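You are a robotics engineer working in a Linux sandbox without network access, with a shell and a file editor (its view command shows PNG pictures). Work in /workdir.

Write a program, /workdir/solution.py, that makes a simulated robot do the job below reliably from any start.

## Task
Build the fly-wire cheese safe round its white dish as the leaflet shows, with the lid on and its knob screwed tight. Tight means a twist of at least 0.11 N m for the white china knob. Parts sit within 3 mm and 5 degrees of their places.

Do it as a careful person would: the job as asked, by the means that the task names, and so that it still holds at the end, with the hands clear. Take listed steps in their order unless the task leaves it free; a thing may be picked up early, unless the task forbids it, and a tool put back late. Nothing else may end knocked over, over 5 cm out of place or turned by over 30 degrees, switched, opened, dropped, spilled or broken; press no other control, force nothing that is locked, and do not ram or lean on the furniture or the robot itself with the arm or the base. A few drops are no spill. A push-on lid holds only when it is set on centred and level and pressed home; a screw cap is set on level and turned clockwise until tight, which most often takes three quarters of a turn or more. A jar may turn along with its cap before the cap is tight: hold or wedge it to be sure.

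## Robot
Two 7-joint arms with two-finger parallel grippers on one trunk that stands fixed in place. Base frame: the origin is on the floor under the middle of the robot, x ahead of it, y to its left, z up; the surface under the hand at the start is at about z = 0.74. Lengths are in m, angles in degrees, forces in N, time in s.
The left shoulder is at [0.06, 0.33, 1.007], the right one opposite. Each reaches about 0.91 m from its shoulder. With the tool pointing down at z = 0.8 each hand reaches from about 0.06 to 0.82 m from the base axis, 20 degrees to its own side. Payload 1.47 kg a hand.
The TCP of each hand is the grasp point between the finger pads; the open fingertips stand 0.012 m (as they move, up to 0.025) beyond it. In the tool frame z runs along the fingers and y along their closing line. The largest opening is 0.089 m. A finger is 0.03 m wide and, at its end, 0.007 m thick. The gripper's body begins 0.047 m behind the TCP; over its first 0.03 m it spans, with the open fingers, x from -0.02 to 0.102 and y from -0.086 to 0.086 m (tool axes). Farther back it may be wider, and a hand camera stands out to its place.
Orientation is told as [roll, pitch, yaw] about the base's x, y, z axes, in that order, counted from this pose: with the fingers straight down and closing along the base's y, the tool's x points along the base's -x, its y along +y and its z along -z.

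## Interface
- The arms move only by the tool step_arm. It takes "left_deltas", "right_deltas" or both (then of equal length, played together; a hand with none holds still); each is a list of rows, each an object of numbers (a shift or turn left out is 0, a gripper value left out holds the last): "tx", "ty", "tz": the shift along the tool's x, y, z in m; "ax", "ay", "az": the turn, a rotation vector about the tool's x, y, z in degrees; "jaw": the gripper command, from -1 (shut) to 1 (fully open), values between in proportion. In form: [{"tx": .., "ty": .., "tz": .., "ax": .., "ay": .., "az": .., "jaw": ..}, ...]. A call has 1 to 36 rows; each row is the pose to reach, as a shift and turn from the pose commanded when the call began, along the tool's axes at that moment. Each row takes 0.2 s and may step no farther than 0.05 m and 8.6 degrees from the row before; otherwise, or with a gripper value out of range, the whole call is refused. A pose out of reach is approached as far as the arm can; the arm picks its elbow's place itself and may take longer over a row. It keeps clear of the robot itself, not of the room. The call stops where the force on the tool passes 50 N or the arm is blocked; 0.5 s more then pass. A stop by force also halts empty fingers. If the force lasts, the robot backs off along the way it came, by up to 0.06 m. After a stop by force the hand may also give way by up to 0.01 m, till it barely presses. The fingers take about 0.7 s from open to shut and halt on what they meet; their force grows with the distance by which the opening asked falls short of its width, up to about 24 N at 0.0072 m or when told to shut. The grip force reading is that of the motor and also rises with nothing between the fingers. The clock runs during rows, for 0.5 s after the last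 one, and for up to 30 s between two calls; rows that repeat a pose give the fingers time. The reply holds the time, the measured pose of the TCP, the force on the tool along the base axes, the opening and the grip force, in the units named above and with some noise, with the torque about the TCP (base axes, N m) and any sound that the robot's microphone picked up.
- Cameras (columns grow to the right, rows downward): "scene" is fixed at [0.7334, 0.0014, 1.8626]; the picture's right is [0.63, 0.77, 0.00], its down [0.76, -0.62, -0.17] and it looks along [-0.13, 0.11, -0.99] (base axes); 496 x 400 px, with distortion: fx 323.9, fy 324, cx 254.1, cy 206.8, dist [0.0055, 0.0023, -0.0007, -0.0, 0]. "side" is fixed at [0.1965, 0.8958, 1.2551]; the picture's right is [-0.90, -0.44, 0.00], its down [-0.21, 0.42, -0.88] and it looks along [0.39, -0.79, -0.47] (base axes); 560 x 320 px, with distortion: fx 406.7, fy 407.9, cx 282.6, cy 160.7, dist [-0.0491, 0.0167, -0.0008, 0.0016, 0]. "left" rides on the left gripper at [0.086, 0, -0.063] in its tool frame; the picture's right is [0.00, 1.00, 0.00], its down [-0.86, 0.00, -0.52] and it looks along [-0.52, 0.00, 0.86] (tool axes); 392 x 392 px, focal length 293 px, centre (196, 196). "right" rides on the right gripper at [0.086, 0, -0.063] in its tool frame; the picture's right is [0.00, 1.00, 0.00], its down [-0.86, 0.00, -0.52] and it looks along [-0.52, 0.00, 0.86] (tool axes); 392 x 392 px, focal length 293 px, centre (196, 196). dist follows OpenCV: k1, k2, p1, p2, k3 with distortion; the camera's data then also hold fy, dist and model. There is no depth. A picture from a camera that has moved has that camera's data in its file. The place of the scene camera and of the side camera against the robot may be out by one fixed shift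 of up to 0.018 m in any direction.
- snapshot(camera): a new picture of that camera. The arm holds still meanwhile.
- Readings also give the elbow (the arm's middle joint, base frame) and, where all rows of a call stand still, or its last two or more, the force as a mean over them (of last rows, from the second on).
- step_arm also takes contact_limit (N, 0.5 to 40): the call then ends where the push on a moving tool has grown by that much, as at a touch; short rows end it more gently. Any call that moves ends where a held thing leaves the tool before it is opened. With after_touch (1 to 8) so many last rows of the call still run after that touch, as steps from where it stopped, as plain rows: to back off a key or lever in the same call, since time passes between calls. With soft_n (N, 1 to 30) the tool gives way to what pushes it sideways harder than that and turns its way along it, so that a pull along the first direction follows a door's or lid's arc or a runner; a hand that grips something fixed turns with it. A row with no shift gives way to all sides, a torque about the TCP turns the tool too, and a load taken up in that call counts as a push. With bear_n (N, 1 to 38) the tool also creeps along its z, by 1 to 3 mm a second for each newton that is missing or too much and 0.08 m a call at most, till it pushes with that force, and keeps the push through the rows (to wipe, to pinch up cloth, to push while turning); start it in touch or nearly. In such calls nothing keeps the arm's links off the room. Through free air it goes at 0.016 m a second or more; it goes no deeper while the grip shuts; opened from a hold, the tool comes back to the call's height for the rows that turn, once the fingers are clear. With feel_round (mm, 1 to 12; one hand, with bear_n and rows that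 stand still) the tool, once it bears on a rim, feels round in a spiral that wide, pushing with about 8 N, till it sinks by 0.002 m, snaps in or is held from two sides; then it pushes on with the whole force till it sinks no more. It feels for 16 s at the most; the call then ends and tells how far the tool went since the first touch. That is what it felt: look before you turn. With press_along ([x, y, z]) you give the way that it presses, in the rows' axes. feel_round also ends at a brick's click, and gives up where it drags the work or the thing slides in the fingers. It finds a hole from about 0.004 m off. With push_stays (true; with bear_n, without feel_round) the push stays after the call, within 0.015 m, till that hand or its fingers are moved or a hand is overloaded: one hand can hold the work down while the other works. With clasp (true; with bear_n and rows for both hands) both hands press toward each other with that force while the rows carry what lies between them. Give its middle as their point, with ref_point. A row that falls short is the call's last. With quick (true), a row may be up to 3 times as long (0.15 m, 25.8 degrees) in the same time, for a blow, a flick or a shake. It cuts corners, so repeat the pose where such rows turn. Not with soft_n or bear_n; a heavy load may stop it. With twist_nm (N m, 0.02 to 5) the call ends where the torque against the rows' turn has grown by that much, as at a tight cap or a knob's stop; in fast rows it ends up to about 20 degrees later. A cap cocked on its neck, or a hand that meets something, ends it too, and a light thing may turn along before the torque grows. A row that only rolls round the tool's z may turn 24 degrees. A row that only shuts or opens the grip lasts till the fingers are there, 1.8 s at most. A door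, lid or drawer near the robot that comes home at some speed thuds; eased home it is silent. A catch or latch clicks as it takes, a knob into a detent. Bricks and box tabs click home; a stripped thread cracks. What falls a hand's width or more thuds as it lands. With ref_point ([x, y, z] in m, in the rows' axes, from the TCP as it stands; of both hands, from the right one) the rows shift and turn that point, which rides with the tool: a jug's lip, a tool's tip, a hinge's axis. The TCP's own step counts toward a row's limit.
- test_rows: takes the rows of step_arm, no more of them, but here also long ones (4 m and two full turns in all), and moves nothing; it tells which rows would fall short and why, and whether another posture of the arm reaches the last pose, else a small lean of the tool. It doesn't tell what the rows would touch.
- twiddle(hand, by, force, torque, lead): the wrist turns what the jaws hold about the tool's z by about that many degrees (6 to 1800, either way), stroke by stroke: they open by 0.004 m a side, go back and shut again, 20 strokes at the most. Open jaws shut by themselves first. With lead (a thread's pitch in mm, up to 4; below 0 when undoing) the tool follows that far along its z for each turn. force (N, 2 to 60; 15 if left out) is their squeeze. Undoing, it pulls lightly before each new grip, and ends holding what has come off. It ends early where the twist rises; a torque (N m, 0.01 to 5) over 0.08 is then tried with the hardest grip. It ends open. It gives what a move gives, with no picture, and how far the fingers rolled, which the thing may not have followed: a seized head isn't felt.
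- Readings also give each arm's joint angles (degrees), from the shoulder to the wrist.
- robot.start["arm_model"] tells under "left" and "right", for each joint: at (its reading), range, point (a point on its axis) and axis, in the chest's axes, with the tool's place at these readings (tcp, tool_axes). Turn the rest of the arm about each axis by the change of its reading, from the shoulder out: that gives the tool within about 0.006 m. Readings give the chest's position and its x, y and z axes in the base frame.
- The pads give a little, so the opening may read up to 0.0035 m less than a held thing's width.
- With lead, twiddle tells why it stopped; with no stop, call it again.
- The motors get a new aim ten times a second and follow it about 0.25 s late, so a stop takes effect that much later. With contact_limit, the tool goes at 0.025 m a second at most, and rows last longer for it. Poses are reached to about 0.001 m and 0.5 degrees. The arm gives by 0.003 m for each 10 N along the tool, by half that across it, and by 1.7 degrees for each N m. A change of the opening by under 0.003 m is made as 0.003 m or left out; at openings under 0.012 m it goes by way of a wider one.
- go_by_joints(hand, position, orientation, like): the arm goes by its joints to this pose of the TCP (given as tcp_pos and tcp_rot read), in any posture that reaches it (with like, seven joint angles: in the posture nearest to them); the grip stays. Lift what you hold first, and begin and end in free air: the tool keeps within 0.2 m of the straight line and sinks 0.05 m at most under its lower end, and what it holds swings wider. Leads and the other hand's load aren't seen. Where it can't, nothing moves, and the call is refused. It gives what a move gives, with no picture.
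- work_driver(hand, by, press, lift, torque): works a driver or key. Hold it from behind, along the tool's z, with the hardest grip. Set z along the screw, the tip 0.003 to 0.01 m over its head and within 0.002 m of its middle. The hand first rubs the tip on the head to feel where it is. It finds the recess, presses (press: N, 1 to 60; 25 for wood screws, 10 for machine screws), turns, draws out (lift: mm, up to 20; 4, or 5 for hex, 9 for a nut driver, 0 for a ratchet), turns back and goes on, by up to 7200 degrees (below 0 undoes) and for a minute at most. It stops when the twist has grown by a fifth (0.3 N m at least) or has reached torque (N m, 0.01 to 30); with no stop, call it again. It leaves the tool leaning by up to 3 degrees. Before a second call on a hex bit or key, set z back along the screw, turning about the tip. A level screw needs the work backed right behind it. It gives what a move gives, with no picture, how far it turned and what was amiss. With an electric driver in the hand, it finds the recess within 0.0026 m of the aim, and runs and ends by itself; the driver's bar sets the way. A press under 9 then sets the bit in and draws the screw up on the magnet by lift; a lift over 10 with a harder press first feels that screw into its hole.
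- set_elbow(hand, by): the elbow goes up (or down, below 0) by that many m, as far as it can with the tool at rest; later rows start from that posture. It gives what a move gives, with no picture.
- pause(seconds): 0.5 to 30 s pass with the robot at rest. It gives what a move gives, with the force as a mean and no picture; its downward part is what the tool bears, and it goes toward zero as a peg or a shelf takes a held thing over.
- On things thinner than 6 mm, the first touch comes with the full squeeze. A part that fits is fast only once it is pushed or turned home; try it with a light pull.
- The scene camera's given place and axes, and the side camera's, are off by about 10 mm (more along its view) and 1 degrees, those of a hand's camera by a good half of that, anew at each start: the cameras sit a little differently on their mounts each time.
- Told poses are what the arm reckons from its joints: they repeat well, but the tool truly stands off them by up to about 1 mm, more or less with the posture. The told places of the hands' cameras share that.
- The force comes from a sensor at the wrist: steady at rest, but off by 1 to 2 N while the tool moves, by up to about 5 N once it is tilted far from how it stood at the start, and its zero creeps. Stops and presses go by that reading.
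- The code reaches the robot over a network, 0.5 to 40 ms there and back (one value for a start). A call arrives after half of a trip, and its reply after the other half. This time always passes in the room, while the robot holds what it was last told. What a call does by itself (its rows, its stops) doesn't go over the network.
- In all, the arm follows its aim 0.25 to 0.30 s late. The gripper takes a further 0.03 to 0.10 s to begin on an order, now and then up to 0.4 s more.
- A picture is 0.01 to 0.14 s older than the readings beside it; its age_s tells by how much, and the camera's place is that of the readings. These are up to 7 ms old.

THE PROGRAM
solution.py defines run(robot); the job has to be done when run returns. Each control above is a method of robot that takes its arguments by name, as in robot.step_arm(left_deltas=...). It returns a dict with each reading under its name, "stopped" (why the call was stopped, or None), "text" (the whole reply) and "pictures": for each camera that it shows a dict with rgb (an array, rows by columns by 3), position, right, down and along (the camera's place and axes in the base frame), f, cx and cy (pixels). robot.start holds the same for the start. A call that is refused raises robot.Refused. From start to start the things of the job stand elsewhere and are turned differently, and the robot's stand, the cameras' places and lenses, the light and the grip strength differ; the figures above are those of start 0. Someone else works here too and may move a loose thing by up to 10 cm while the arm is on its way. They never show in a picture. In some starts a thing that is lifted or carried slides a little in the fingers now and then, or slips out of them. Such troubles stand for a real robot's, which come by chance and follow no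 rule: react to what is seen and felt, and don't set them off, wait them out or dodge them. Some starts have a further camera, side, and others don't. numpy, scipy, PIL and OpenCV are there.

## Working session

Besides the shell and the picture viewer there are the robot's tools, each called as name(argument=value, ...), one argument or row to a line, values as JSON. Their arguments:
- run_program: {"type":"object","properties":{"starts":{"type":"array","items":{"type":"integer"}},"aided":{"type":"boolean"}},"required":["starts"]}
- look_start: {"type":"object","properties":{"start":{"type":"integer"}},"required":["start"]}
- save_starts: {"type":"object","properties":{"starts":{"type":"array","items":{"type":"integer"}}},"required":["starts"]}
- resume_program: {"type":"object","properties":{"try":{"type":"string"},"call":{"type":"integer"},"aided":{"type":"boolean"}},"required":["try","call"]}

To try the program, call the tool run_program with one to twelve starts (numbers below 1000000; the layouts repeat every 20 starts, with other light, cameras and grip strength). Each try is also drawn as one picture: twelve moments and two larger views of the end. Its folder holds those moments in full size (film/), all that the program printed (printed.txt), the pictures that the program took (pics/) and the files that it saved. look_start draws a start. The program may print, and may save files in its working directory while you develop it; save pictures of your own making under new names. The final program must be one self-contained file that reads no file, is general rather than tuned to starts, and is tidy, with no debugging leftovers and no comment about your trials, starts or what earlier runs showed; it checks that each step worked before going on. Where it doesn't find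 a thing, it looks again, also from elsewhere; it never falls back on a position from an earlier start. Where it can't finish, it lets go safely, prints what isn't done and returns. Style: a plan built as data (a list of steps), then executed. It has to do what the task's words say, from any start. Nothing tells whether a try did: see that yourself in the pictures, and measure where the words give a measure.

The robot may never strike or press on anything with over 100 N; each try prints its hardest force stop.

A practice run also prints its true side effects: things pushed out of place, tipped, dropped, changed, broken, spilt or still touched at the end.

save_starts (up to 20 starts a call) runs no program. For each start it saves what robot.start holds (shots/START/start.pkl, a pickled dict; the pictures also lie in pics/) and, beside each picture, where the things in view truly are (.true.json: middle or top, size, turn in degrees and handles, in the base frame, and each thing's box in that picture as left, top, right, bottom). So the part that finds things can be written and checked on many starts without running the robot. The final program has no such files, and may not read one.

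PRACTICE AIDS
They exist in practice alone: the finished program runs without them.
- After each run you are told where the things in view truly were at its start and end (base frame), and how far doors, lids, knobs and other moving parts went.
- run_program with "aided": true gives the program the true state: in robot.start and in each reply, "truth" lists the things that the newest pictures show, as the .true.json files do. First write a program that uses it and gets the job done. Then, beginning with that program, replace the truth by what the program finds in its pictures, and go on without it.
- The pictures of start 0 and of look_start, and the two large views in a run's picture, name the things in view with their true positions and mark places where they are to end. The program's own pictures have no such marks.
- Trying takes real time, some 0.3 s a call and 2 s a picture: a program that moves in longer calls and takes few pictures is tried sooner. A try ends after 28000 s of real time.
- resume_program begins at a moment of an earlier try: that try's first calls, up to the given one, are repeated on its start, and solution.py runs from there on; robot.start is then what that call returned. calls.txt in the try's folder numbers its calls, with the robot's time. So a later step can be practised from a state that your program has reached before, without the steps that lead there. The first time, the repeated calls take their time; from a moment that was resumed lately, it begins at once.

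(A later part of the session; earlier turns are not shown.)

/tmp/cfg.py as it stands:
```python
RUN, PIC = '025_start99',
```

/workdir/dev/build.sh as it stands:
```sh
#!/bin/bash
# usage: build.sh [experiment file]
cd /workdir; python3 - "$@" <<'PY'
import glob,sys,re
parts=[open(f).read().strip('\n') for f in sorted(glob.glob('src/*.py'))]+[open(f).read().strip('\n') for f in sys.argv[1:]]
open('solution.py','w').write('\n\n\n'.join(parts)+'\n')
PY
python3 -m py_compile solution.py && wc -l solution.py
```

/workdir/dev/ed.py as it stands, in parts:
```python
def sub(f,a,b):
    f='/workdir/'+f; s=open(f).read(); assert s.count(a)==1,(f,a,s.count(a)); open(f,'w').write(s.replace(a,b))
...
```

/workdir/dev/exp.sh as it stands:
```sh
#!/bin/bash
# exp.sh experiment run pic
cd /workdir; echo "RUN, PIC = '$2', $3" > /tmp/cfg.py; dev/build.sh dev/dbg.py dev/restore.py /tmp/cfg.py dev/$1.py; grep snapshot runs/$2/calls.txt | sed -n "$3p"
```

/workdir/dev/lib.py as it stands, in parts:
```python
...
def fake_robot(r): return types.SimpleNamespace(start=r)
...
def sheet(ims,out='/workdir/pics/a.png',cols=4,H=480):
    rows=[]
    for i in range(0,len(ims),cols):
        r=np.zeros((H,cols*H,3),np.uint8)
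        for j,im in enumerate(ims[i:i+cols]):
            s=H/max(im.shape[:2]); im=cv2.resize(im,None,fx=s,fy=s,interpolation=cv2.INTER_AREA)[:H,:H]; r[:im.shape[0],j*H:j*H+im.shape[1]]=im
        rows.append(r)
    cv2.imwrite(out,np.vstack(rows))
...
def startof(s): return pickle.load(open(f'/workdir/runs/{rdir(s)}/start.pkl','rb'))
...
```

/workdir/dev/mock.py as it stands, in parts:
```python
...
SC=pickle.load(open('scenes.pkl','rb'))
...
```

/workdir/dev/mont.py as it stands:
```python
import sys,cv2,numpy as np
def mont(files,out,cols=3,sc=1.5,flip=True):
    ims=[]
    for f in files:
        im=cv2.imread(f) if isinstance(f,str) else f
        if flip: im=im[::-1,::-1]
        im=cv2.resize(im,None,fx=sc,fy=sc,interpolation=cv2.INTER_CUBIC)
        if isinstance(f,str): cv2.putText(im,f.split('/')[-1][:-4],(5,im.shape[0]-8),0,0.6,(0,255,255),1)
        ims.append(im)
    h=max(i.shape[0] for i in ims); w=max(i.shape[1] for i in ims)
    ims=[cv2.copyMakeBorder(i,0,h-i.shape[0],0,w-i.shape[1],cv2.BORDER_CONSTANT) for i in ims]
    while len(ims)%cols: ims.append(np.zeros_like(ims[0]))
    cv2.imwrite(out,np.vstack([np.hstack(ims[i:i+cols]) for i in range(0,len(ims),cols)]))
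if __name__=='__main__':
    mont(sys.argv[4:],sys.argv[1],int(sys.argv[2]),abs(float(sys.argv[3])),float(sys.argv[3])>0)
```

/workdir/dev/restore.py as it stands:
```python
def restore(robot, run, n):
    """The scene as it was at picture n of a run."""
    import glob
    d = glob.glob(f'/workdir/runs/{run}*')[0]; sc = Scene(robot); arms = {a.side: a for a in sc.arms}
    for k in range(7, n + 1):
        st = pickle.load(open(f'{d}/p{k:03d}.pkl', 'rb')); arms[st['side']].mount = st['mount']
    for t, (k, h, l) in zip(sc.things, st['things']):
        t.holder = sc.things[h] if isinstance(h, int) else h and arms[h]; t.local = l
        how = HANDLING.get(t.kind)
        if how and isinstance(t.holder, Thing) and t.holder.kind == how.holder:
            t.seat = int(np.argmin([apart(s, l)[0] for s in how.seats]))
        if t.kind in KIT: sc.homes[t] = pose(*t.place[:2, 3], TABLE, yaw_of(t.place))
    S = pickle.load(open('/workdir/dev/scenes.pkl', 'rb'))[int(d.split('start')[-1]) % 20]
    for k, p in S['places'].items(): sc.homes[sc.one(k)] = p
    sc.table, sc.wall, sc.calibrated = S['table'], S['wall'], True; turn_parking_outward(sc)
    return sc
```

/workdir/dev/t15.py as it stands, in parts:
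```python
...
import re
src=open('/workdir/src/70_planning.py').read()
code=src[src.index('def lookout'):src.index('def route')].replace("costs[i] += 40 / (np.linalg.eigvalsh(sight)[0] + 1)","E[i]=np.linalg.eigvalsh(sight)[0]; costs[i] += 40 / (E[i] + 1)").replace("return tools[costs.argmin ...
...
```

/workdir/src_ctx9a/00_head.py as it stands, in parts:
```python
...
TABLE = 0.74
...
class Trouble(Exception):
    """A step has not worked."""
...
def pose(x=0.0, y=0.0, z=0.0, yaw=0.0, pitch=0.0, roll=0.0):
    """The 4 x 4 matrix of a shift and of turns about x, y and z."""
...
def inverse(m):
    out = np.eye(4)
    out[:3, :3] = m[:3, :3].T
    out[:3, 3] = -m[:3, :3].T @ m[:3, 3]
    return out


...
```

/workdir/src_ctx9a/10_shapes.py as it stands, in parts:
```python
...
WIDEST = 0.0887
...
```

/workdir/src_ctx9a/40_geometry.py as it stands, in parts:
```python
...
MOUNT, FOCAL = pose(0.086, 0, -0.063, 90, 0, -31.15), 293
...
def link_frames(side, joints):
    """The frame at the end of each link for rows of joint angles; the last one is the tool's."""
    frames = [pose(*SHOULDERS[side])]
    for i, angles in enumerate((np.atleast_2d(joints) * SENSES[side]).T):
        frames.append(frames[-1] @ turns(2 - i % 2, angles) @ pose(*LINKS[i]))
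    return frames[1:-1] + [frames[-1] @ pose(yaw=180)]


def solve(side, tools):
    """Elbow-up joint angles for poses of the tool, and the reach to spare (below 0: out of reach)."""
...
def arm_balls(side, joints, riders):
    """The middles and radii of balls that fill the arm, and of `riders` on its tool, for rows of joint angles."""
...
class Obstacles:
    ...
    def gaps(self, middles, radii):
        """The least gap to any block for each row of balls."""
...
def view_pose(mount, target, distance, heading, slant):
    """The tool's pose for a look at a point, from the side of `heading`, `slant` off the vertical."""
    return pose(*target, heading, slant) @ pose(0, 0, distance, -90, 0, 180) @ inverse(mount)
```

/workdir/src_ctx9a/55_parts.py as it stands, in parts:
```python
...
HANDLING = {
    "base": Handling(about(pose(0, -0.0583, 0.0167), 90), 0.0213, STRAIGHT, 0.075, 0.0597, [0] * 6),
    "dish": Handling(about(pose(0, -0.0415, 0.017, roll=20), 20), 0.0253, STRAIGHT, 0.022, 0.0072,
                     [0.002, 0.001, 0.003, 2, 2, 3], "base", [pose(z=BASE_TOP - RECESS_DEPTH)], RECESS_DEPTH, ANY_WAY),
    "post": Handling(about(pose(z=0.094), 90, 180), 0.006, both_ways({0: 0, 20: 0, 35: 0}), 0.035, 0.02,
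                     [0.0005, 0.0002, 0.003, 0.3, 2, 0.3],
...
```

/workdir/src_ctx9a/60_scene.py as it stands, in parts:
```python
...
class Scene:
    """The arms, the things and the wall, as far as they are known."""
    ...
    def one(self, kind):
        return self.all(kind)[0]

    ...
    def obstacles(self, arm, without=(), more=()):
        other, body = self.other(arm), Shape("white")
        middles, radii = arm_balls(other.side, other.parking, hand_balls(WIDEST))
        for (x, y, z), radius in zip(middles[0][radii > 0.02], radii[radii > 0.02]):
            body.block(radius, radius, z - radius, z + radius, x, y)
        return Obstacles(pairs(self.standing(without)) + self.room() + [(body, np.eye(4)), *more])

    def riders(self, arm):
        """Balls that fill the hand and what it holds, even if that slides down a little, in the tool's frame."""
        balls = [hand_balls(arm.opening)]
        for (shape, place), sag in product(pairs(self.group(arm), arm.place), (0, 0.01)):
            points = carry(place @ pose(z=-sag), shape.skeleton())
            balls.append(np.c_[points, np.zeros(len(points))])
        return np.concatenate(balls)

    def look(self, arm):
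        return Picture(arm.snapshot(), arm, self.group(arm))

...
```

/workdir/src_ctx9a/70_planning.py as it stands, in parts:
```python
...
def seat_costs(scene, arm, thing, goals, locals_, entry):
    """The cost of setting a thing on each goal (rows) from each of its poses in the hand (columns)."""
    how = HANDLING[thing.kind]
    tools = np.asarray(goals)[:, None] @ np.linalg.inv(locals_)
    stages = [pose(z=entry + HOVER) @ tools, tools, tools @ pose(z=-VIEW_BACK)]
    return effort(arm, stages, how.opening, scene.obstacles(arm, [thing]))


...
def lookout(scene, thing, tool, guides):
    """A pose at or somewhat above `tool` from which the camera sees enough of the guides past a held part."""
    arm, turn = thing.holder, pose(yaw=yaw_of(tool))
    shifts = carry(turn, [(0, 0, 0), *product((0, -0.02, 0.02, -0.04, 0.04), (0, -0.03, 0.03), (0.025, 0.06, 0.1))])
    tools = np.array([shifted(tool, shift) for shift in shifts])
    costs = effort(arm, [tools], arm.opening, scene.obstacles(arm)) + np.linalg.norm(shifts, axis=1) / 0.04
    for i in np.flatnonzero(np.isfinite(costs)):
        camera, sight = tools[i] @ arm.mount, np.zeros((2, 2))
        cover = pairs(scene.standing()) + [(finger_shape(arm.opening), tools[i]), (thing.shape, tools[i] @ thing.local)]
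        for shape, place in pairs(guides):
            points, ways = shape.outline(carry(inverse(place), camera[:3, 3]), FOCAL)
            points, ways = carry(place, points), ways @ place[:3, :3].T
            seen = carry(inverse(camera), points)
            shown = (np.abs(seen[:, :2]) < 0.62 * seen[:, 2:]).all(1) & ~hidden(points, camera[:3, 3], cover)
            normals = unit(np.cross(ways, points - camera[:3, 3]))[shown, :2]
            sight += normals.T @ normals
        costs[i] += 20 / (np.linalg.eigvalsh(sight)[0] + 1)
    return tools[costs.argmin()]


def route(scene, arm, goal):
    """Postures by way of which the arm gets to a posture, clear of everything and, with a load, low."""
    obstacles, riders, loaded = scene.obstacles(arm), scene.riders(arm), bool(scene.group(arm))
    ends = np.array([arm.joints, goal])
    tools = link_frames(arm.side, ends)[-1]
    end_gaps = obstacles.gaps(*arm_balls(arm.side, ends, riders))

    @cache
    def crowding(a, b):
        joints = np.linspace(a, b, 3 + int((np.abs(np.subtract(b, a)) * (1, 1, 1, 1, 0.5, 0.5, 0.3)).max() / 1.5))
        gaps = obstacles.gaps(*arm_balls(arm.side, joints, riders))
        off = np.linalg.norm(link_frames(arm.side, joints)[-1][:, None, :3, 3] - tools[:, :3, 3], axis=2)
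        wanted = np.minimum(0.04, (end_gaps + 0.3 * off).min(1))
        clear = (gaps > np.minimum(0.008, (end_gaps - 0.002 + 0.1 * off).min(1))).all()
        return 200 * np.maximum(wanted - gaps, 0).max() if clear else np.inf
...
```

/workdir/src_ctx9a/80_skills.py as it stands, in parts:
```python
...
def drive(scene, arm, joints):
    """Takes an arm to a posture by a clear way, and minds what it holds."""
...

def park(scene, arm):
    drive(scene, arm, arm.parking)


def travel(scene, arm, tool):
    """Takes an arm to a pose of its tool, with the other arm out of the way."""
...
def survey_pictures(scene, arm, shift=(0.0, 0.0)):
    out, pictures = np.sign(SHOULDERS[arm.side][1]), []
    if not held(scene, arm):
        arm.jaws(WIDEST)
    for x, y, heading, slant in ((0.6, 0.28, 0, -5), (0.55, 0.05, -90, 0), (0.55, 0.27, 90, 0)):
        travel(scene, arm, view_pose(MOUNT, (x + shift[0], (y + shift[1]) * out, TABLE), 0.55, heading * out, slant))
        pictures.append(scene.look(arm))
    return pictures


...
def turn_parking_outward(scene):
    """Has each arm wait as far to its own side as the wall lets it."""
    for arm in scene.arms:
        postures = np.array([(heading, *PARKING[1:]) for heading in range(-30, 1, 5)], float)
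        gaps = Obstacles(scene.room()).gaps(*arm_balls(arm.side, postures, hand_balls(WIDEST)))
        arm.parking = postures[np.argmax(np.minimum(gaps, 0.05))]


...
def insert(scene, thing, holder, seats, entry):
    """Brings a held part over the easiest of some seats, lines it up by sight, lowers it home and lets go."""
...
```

```bash
cd /workdir && cat dev/ed.py && python3 - <<'E'
import sys; sys.path.insert(0,'dev')
from ed import *
sub('src/60_scene.py','''    def look(self, arm):''','''    def gaps(self, arm, postures):
        """The least gap between an arm with its load and all else, for rows of joint angles."""
        return self.obstacles(arm).gaps(*arm_balls(arm.side, postures, self.riders(arm)))

    def look(self, arm):''')
sub('src/70_planning.py','''    tools = np.asarray(goals)[:, None] @ np.linalg.inv(locals_)
''','''    tools = pose(z=0.003) @ np.asarray(goals)[:, None] @ np.linalg.inv(locals_)
''')
sub('src/70_planning.py','''    for i in np.flatnonzero(np.isfinite(costs)):
        camera, sight''','''    costs[scene.gaps(arm, solve(arm.side, tools)[0]) < 0] = np.inf
    for i in np.flatnonzero(np.isfinite(costs)):
        camera, sight''')
sub('src/70_planning.py','''    tools = link_frames(arm.side, ends)[-1]
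    end_gaps = obstacles.gaps(*arm_balls(arm.side, ends, riders))
''','''    tools, end_gaps = link_frames(arm.side, ends)[-1], scene.gaps(arm, ends)
    if end_gaps[1] < -0.003:
        raise Trouble(f"there is no room where the {arm.side} arm is to go")
''')
sub('src/80_skills.py','''def park(scene, arm):
    drive(scene, arm, arm.parking)
''','''def park(scene, arm):
    """Takes an arm to where it waits, with the wrist turned so that a load is clear."""
    postures = arm.parking + np.outer((0, 70, -70, 140, -140), np.eye(7)[6])
    drive(scene, arm, postures[np.argmax(np.minimum(scene.gaps(arm, postures), 0.04))])
''')
sub('src/80_skills.py','''        travel(scene, arm, view_pose(MOUNT, (x + shift[0], (y + shift[1]) * out, TABLE), 0.55, heading * out, slant))
        pictures.append(scene.look(arm))
''','''        view = view_pose(MOUNT, (x + shift[0], (y + shift[1]) * out, TABLE), 0.55, heading * out, slant)
        if scene.gaps(arm, solve(arm.side, view)[0])[0] > 0.01:
            travel(scene, arm, view)
            pictures.append(scene.look(arm))
''')
E
cat > dev/pk.py <<'E'
from mock import *
for s in range(20):
    r=fake_robot(startof(s)); sc=Scene(r)
    g0=[[round(sc.gaps(a,solve(a.side,view_pose(MOUNT,(x,y*o,TABLE),0.55,h*o,sl))[0])[0]*1e3) for x,y,h,sl in ((0.6, 0.28, 0, -5), (0.55, 0.05, -90, 0), (0.55, 0.27, 90, 0))] for a,o in zip(sc.arms,(1,-1))]
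    for k,p in SC[s]['places'].items(): sc.one(k).local=p
    sc.table,sc.wall=SC[s]['table'],SC[s]['wall']; turn_parking_outward(sc)
    for a in sc.arms: a.opening=WIDEST
    out=[]
    for sh in ((0,0),(-0.1,-0.03),(-0.02,0.05)):
      out.append([[round(sc.gaps(a,solve(a.side,view_pose(MOUNT,(x+sh[0],(y+sh[1])*o,TABLE),0.55,h*o,sl))[0])[0]*1e3) for x,y,h,sl in ((0.6, 0.28, 0, -5), (0.55, 0.05, -90, 0), (0.55, 0.27, 90, 0))] for a,o in zip(sc.arms,(1,-1))])
    a=sc.arms[1]; pk=sc.gaps(a,a.parking + np.outer((0, 70, -70, 140, -140), np.eye(7)[6]))
    fr=sc.one('frame'); fr.holder,fr.local=a,inverse(HANDLING['frame'].grips[0]); a.opening=0.025
    print(s,round(sc.wall,3),g0[1],[o[1] for o in out],(pk*1e3).round(),(sc.gaps(a,a.parking + np.outer((0, 70, -70, 140, -140), np.eye(7)[6]))*1e3).round())
E
cd dev && python3 pk.py
```

```text
def sub(f,a,b):
    f='/workdir/'+f; s=open(f).read(); assert s.count(a)==1,(f,a,s.count(a)); open(f,'w').write(s.replace(a,b))
def cut(f,a,b,new):
    f='/workdir/'+f; s=open(f).read(); i=s.index(a); j=s.index(b,i) if b else len(s); open(f,'w').write(s[:i]+new+s[j:])
0 -0.492 [322, 300, 287] [[53, 69, 86], [12, 62, 76], [62, 65, 75]] [50. 20. 62. 45. 56.] [-42. -13. -15.  45.  45.]
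1 -0.536 [322, 300, 287] [[97, 113, 130], [55, 106, 120], [106, 109, 119]] [63. 34. 90. 64. 72.] [-32.   5. -13.  64.  51.]
2 -0.588 [322, 300, 287] [[149, 165, 182], [106, 158, 172], [158, 161, 171]] [58. 30. 73. 60. 71.] [-52.  11. -39.  60.  31.]
3 -0.592 [322, 300, 287] [[153, 169, 186], [110, 162, 176], [162, 165, 175]] [62. 34. 77. 64. 75.] [-48.  15. -35.  64.  34.]
4 -0.648 [322, 300, 287] [[209, 225, 242], [165, 218, 232], [218, 221, 231]] [59. 39. 69. 60. 75.] [-55.  19. -48.  67.  25.]
5 -0.592 [322, 300, 287] [[153, 169, 186], [110, 162, 176], [162, 165, 175]] [62. 34. 77. 64. 75.] [-48.  15. -35.  64.  34.]
6 -0.592 [322, 300, 287] [[153, 169, 186], [110, 162, 176], [162, 165, 175]] [62. 34. 77. 64. 75.] [-48.  15. -35.  64.  34.]
7 -0.588 [322, 300, 287] [[149, 165, 182], [106, 158, 172], [158, 161, 171]] [58. 30. 73. 60. 71.] [-52.  11. -39.  60.  31.]
8 -0.644 [322, 300, 287] [[205, 221, 238], [161, 214, 228], [214, 217, 227]] [55. 35. 65. 56. 71.] [-59.  15. -52.  63.  21.]
9 -0.644 [322, 300, 287] [[205, 221, 238], [161, 214, 228], [214, 217, 227]] [55. 35. 65. 56. 71.] [-59.  15. -52.  63.  21.]
10 -0.588 [322, 300, 287] [[149, 165, 182], [106, 158, 172], [158, 161, 171]] [58. 30. 73. 60. 71.] [-52.  11. -39.  60.  31.]
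11 -0.54 [322, 300, 287] [[101, 117, 134], [59, 110, 124], [110, 113, 123]] [66. 38. 94. 67. 76.] [-28.   9.  -9.  67.  55.]
12 -0.644 [322, 300, 287] [[205, 221, 238], [161, 214, 228], [214, 217, 227]] [55. 35. 65. 56. 71.] [-59.  15. -52.  63.  21.]
13 -0.592 [322, 300, 287] [[153, 169, 186], [110, 162, 176], [162, 165, 175]] [62. 34. 77. 64. 75.] [-48.  15. -35.  64.  34.]
14 -0.492 [322, 300, 287] [[53, 69, 86], [12, 62, 76], [62, 65, 75]] [50. 20. 62. 45. 56.] [-42. -13. -15.  45.  45.]
15 -0.492 [322, 300, 287] [[53, 69, 86], [12, 62, 76], [62, 65, 75]] [50. 20. 62. 45. 56.] [-42. -13. -15.  45.  45.]
16 -0.592 [322, 300, 287] [[153, 169, 186], [110, 162, 176], [162, 165, 175]] [62. 34. 77. 64. 75.] [-48.  15. -35.  64.  34.]
17 -0.64 [322, 300, 287] [[201, 217, 234], [157, 210, 224], [210, 213, 223]] [52. 31. 62. 52. 67.] [-63.  11. -56.  59.  18.]
18 -0.54 [322, 300, 287] [[101, 117, 134], [59, 110, 124], [110, 113, 123]] [66. 38. 94. 67. 76.] [-28.   9.  -9.  67.  55.]
19 -0.492 [322, 300, 287] [[53, 69, 86], [12, 62, 76], [62, 65, 75]] [50. 20. 62. 45. 56.] [-42. -13. -15.  45.  45.]
```

```bash
cd /workdir && ls -d runs/02[0-6]_* | sed -E 's/_start.*//' | uniq -c; grep -H -E "slipped out|slid to|not seen|not in its seat|not found" runs/02[0-6]_*/printed.txt | sed -E 's/runs.//; s/.printed.txt//' | awk '!s[$0]++' | cut -c1-150
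```

```text
      8 runs/020
     10 runs/021
      1 runs/022
      1 runs/023
     10 runs/024
     12 runs/025
     12 runs/026
021_start63:put the lid on: the lid has slipped out of the fingers
024_start75:put the lid on: the lid has slipped out of the fingers
024_start87:set the top frame on the pegs: the frame has slipped out of the fingers
025_start103:stand post 2 in the base: the post has slipped out of the fingers
025_start103:stand post 2 in the base: not found: post
025_start77:put the dish into the recess: the dish has slipped out of the fingers
025_start84:slide panel 2 into the grooves: the panel has slipped out of the fingers
026_start79:set the top frame on the pegs: the frame has slipped out of the fingers
026_start92:set the base within reach: the frame has slipped out of the fingers
```

```bash
cd /workdir && dev/exp.sh expJ 025_start99 29
```

```text
1753 solution.py
152 219.8 s snapshot
```

resume_program(
  try="025_start99",
  call=152,
)

```text
start 99: the program ran to its end; ended at 270 s after 41 calls; force stops 0; side effects: none; picture: runs/027_start99/film.png
truly, at the start (base frame, m): oak safe base middle [0.471, 0.056, 0.751], turned 89.0 degrees; grooved corner post middle [0.398, 0.363, 0.811], turned -78.0 degrees; fly-wire panel middle [0.621, 0.284, 0.798], turned -99.0 degrees; grooved corner post middle [0.409, 0.31, 0.811], turned 12.0 degrees; fly-wire panel middle [0.666, 0.277, 0.798], turned -99.0 degrees; grooved corner post middle [0.421, 0.257, 0.811], turned -78.0 degrees; fly-wire panel middle [0.712, 0.269, 0.798], turned -99.0 degrees; grooved corner post middle [0.432, 0.204, 0.811], turned -168.0 degrees; fly-wire panel middle [0.757, 0.262, 0.798], turned -99.0 degrees; white cheese dish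 middle [0.706, 0.475, 0.754], turned 20.0 degrees; square top frame middle [0.567, -0.198, 0.747], turned 89.0 degrees; green safe lid middle [0.686, 0.061, 0.759], turned 155.0 degrees; white china knob middle [0.748, -0.102, 0.754], turned -155.0 degrees; post rack middle [0.415, 0.283, 0.751], turned -78.0 degrees; panel rack middle [0.689, 0.273, 0.75], turned -99.0 degrees
truly, at the end (base frame, m): oak safe base middle [0.471, 0.056, 0.751], turned 89.0 degrees; grooved corner post middle [0.542, -0.017, 0.811], turned 89.0 degrees; fly-wire panel middle [0.546, 0.525, 0.743], turned -96.0 degrees; grooved corner post middle [0.544, 0.127, 0.811], turned 179.0 degrees; fly-wire panel middle [0.666, 0.277, 0.798], turned -99.0 degrees; grooved corner post middle [0.398, -0.015, 0.811], turned -1.0 degrees; fly-wire panel middle [0.712, 0.269, 0.798], turned -99.0 degrees; grooved corner post middle [0.4, 0.129, 0.811], turned -91.0 degrees; fly-wire panel middle [0.757, 0.262, 0.798], turned -99.0 degrees; white cheese dish middle [0.471, 0.055, 0.77], turned -161.0 degrees; square top frame middle [0.567, -0.198, 0.747], turned 89.0 degrees; green safe lid middle [0.686, 0.061, 0.759], turned 155.0 degrees; white china knob middle [0.748, -0.102, 0.754], turned -155.0 degrees; living room light switch middle [0.5, -0.487, 1.15], slid to -0.0 (shut 0.0, open 0.003); panel rack middle [0.689, 0.273, 0.75], turned -99.0 degrees; post rack middle [0.415, 0.283, 0.751], turned -78.0 degrees
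truly, parts that move: living room light switch slides from 0 (shut) to 3 (open) mm: -0 at the start, -0 to -0 on the way, -0 at the end
fit 0.8120301 133 [548.1 521.  743.   69.5  68.9  68.9]
0.0 False tip above table 5.800000000000027 [ 0.1 -0.3  0.1]
0.0605 False tip above table 5.800000000000027 [ 0.2 -0.6  0.1]
width 0.0 [ 0.2 -0.4  0.1]
lifted 0.0 [ 0.5 -0.4  0.2] [7. 8. 0.] None
```

```bash
cd /workdir && ls runs/027_start99/ && python3 - <<'E'
import sys; sys.path.insert(0,'dev')
from lib import *
d='runs/027_start99/'
sheet([cv2.imread(d+n+'.png') for n in ('a','b0.0','b0.0605','c','d','e')],cols=3,H=420)
E
```

```text
a.png
b0.0.png
b0.0605.png
c.png
calls.txt
d.png
e.png
film
film.png
log.txt
p001.pkl
p002.pkl
p003.pkl
p004.pkl
p005.pkl
p006.pkl
p007.pkl
pics
printed.txt
solution.py
```

View /workdir/pics/a.png

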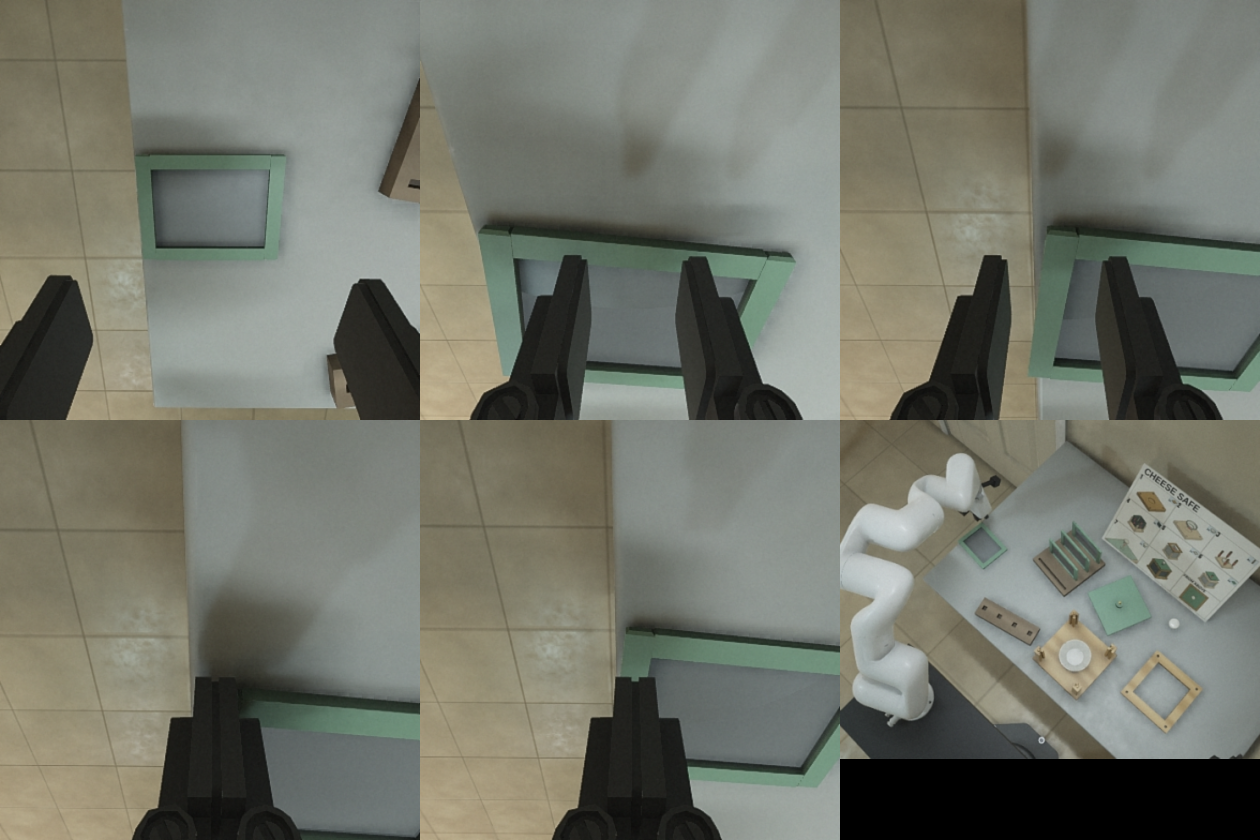

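```bash
cd /workdir/dev && (python3 mock.py 12 8 11 | cut -c1-200); cd .. && dev/build.sh dev/dbg.py
```

```text
12 park-30 frR2.7 [-16,2,0] baR0.0 diL1.6 poR0.0 poL0.0 poL0.0 poL0.0 paL1.1/15 paL0.9/8 paL0.6 <gap 4 at 28 [0.71 0.15 0.88]->[ 0.54 -0.04  0.99]> paL0.4/15 frR1.6 liR0.1 knR1.1 knL0.0 gap 4 n61 20s
8 park-30 [2,0,-15] baL0.0 diL1.6 poL0.7/20 poL0.0 poL0.0 poL0.0 paL1.1/15 paL1.0/15 paL0.7/8 paL0.2/8 frR1.5 liR0.0 knR4.8/20 knR1.1 knL0.0 gap 5 n64 16s
11 park-10 [-3,3,-22] paL0.6 knR2.2 [-6,2,0] baL0.0 diL1.6 poL2.1/20 poL0.0 poL0.0 poL0.0 paL0.7/8 paL0.5 paL0.7/8 paL0.9/15 frL1.5 liR0.6/20 knR1.3 knL0.0 gap 6 n64 20s
1705 solution.py
```

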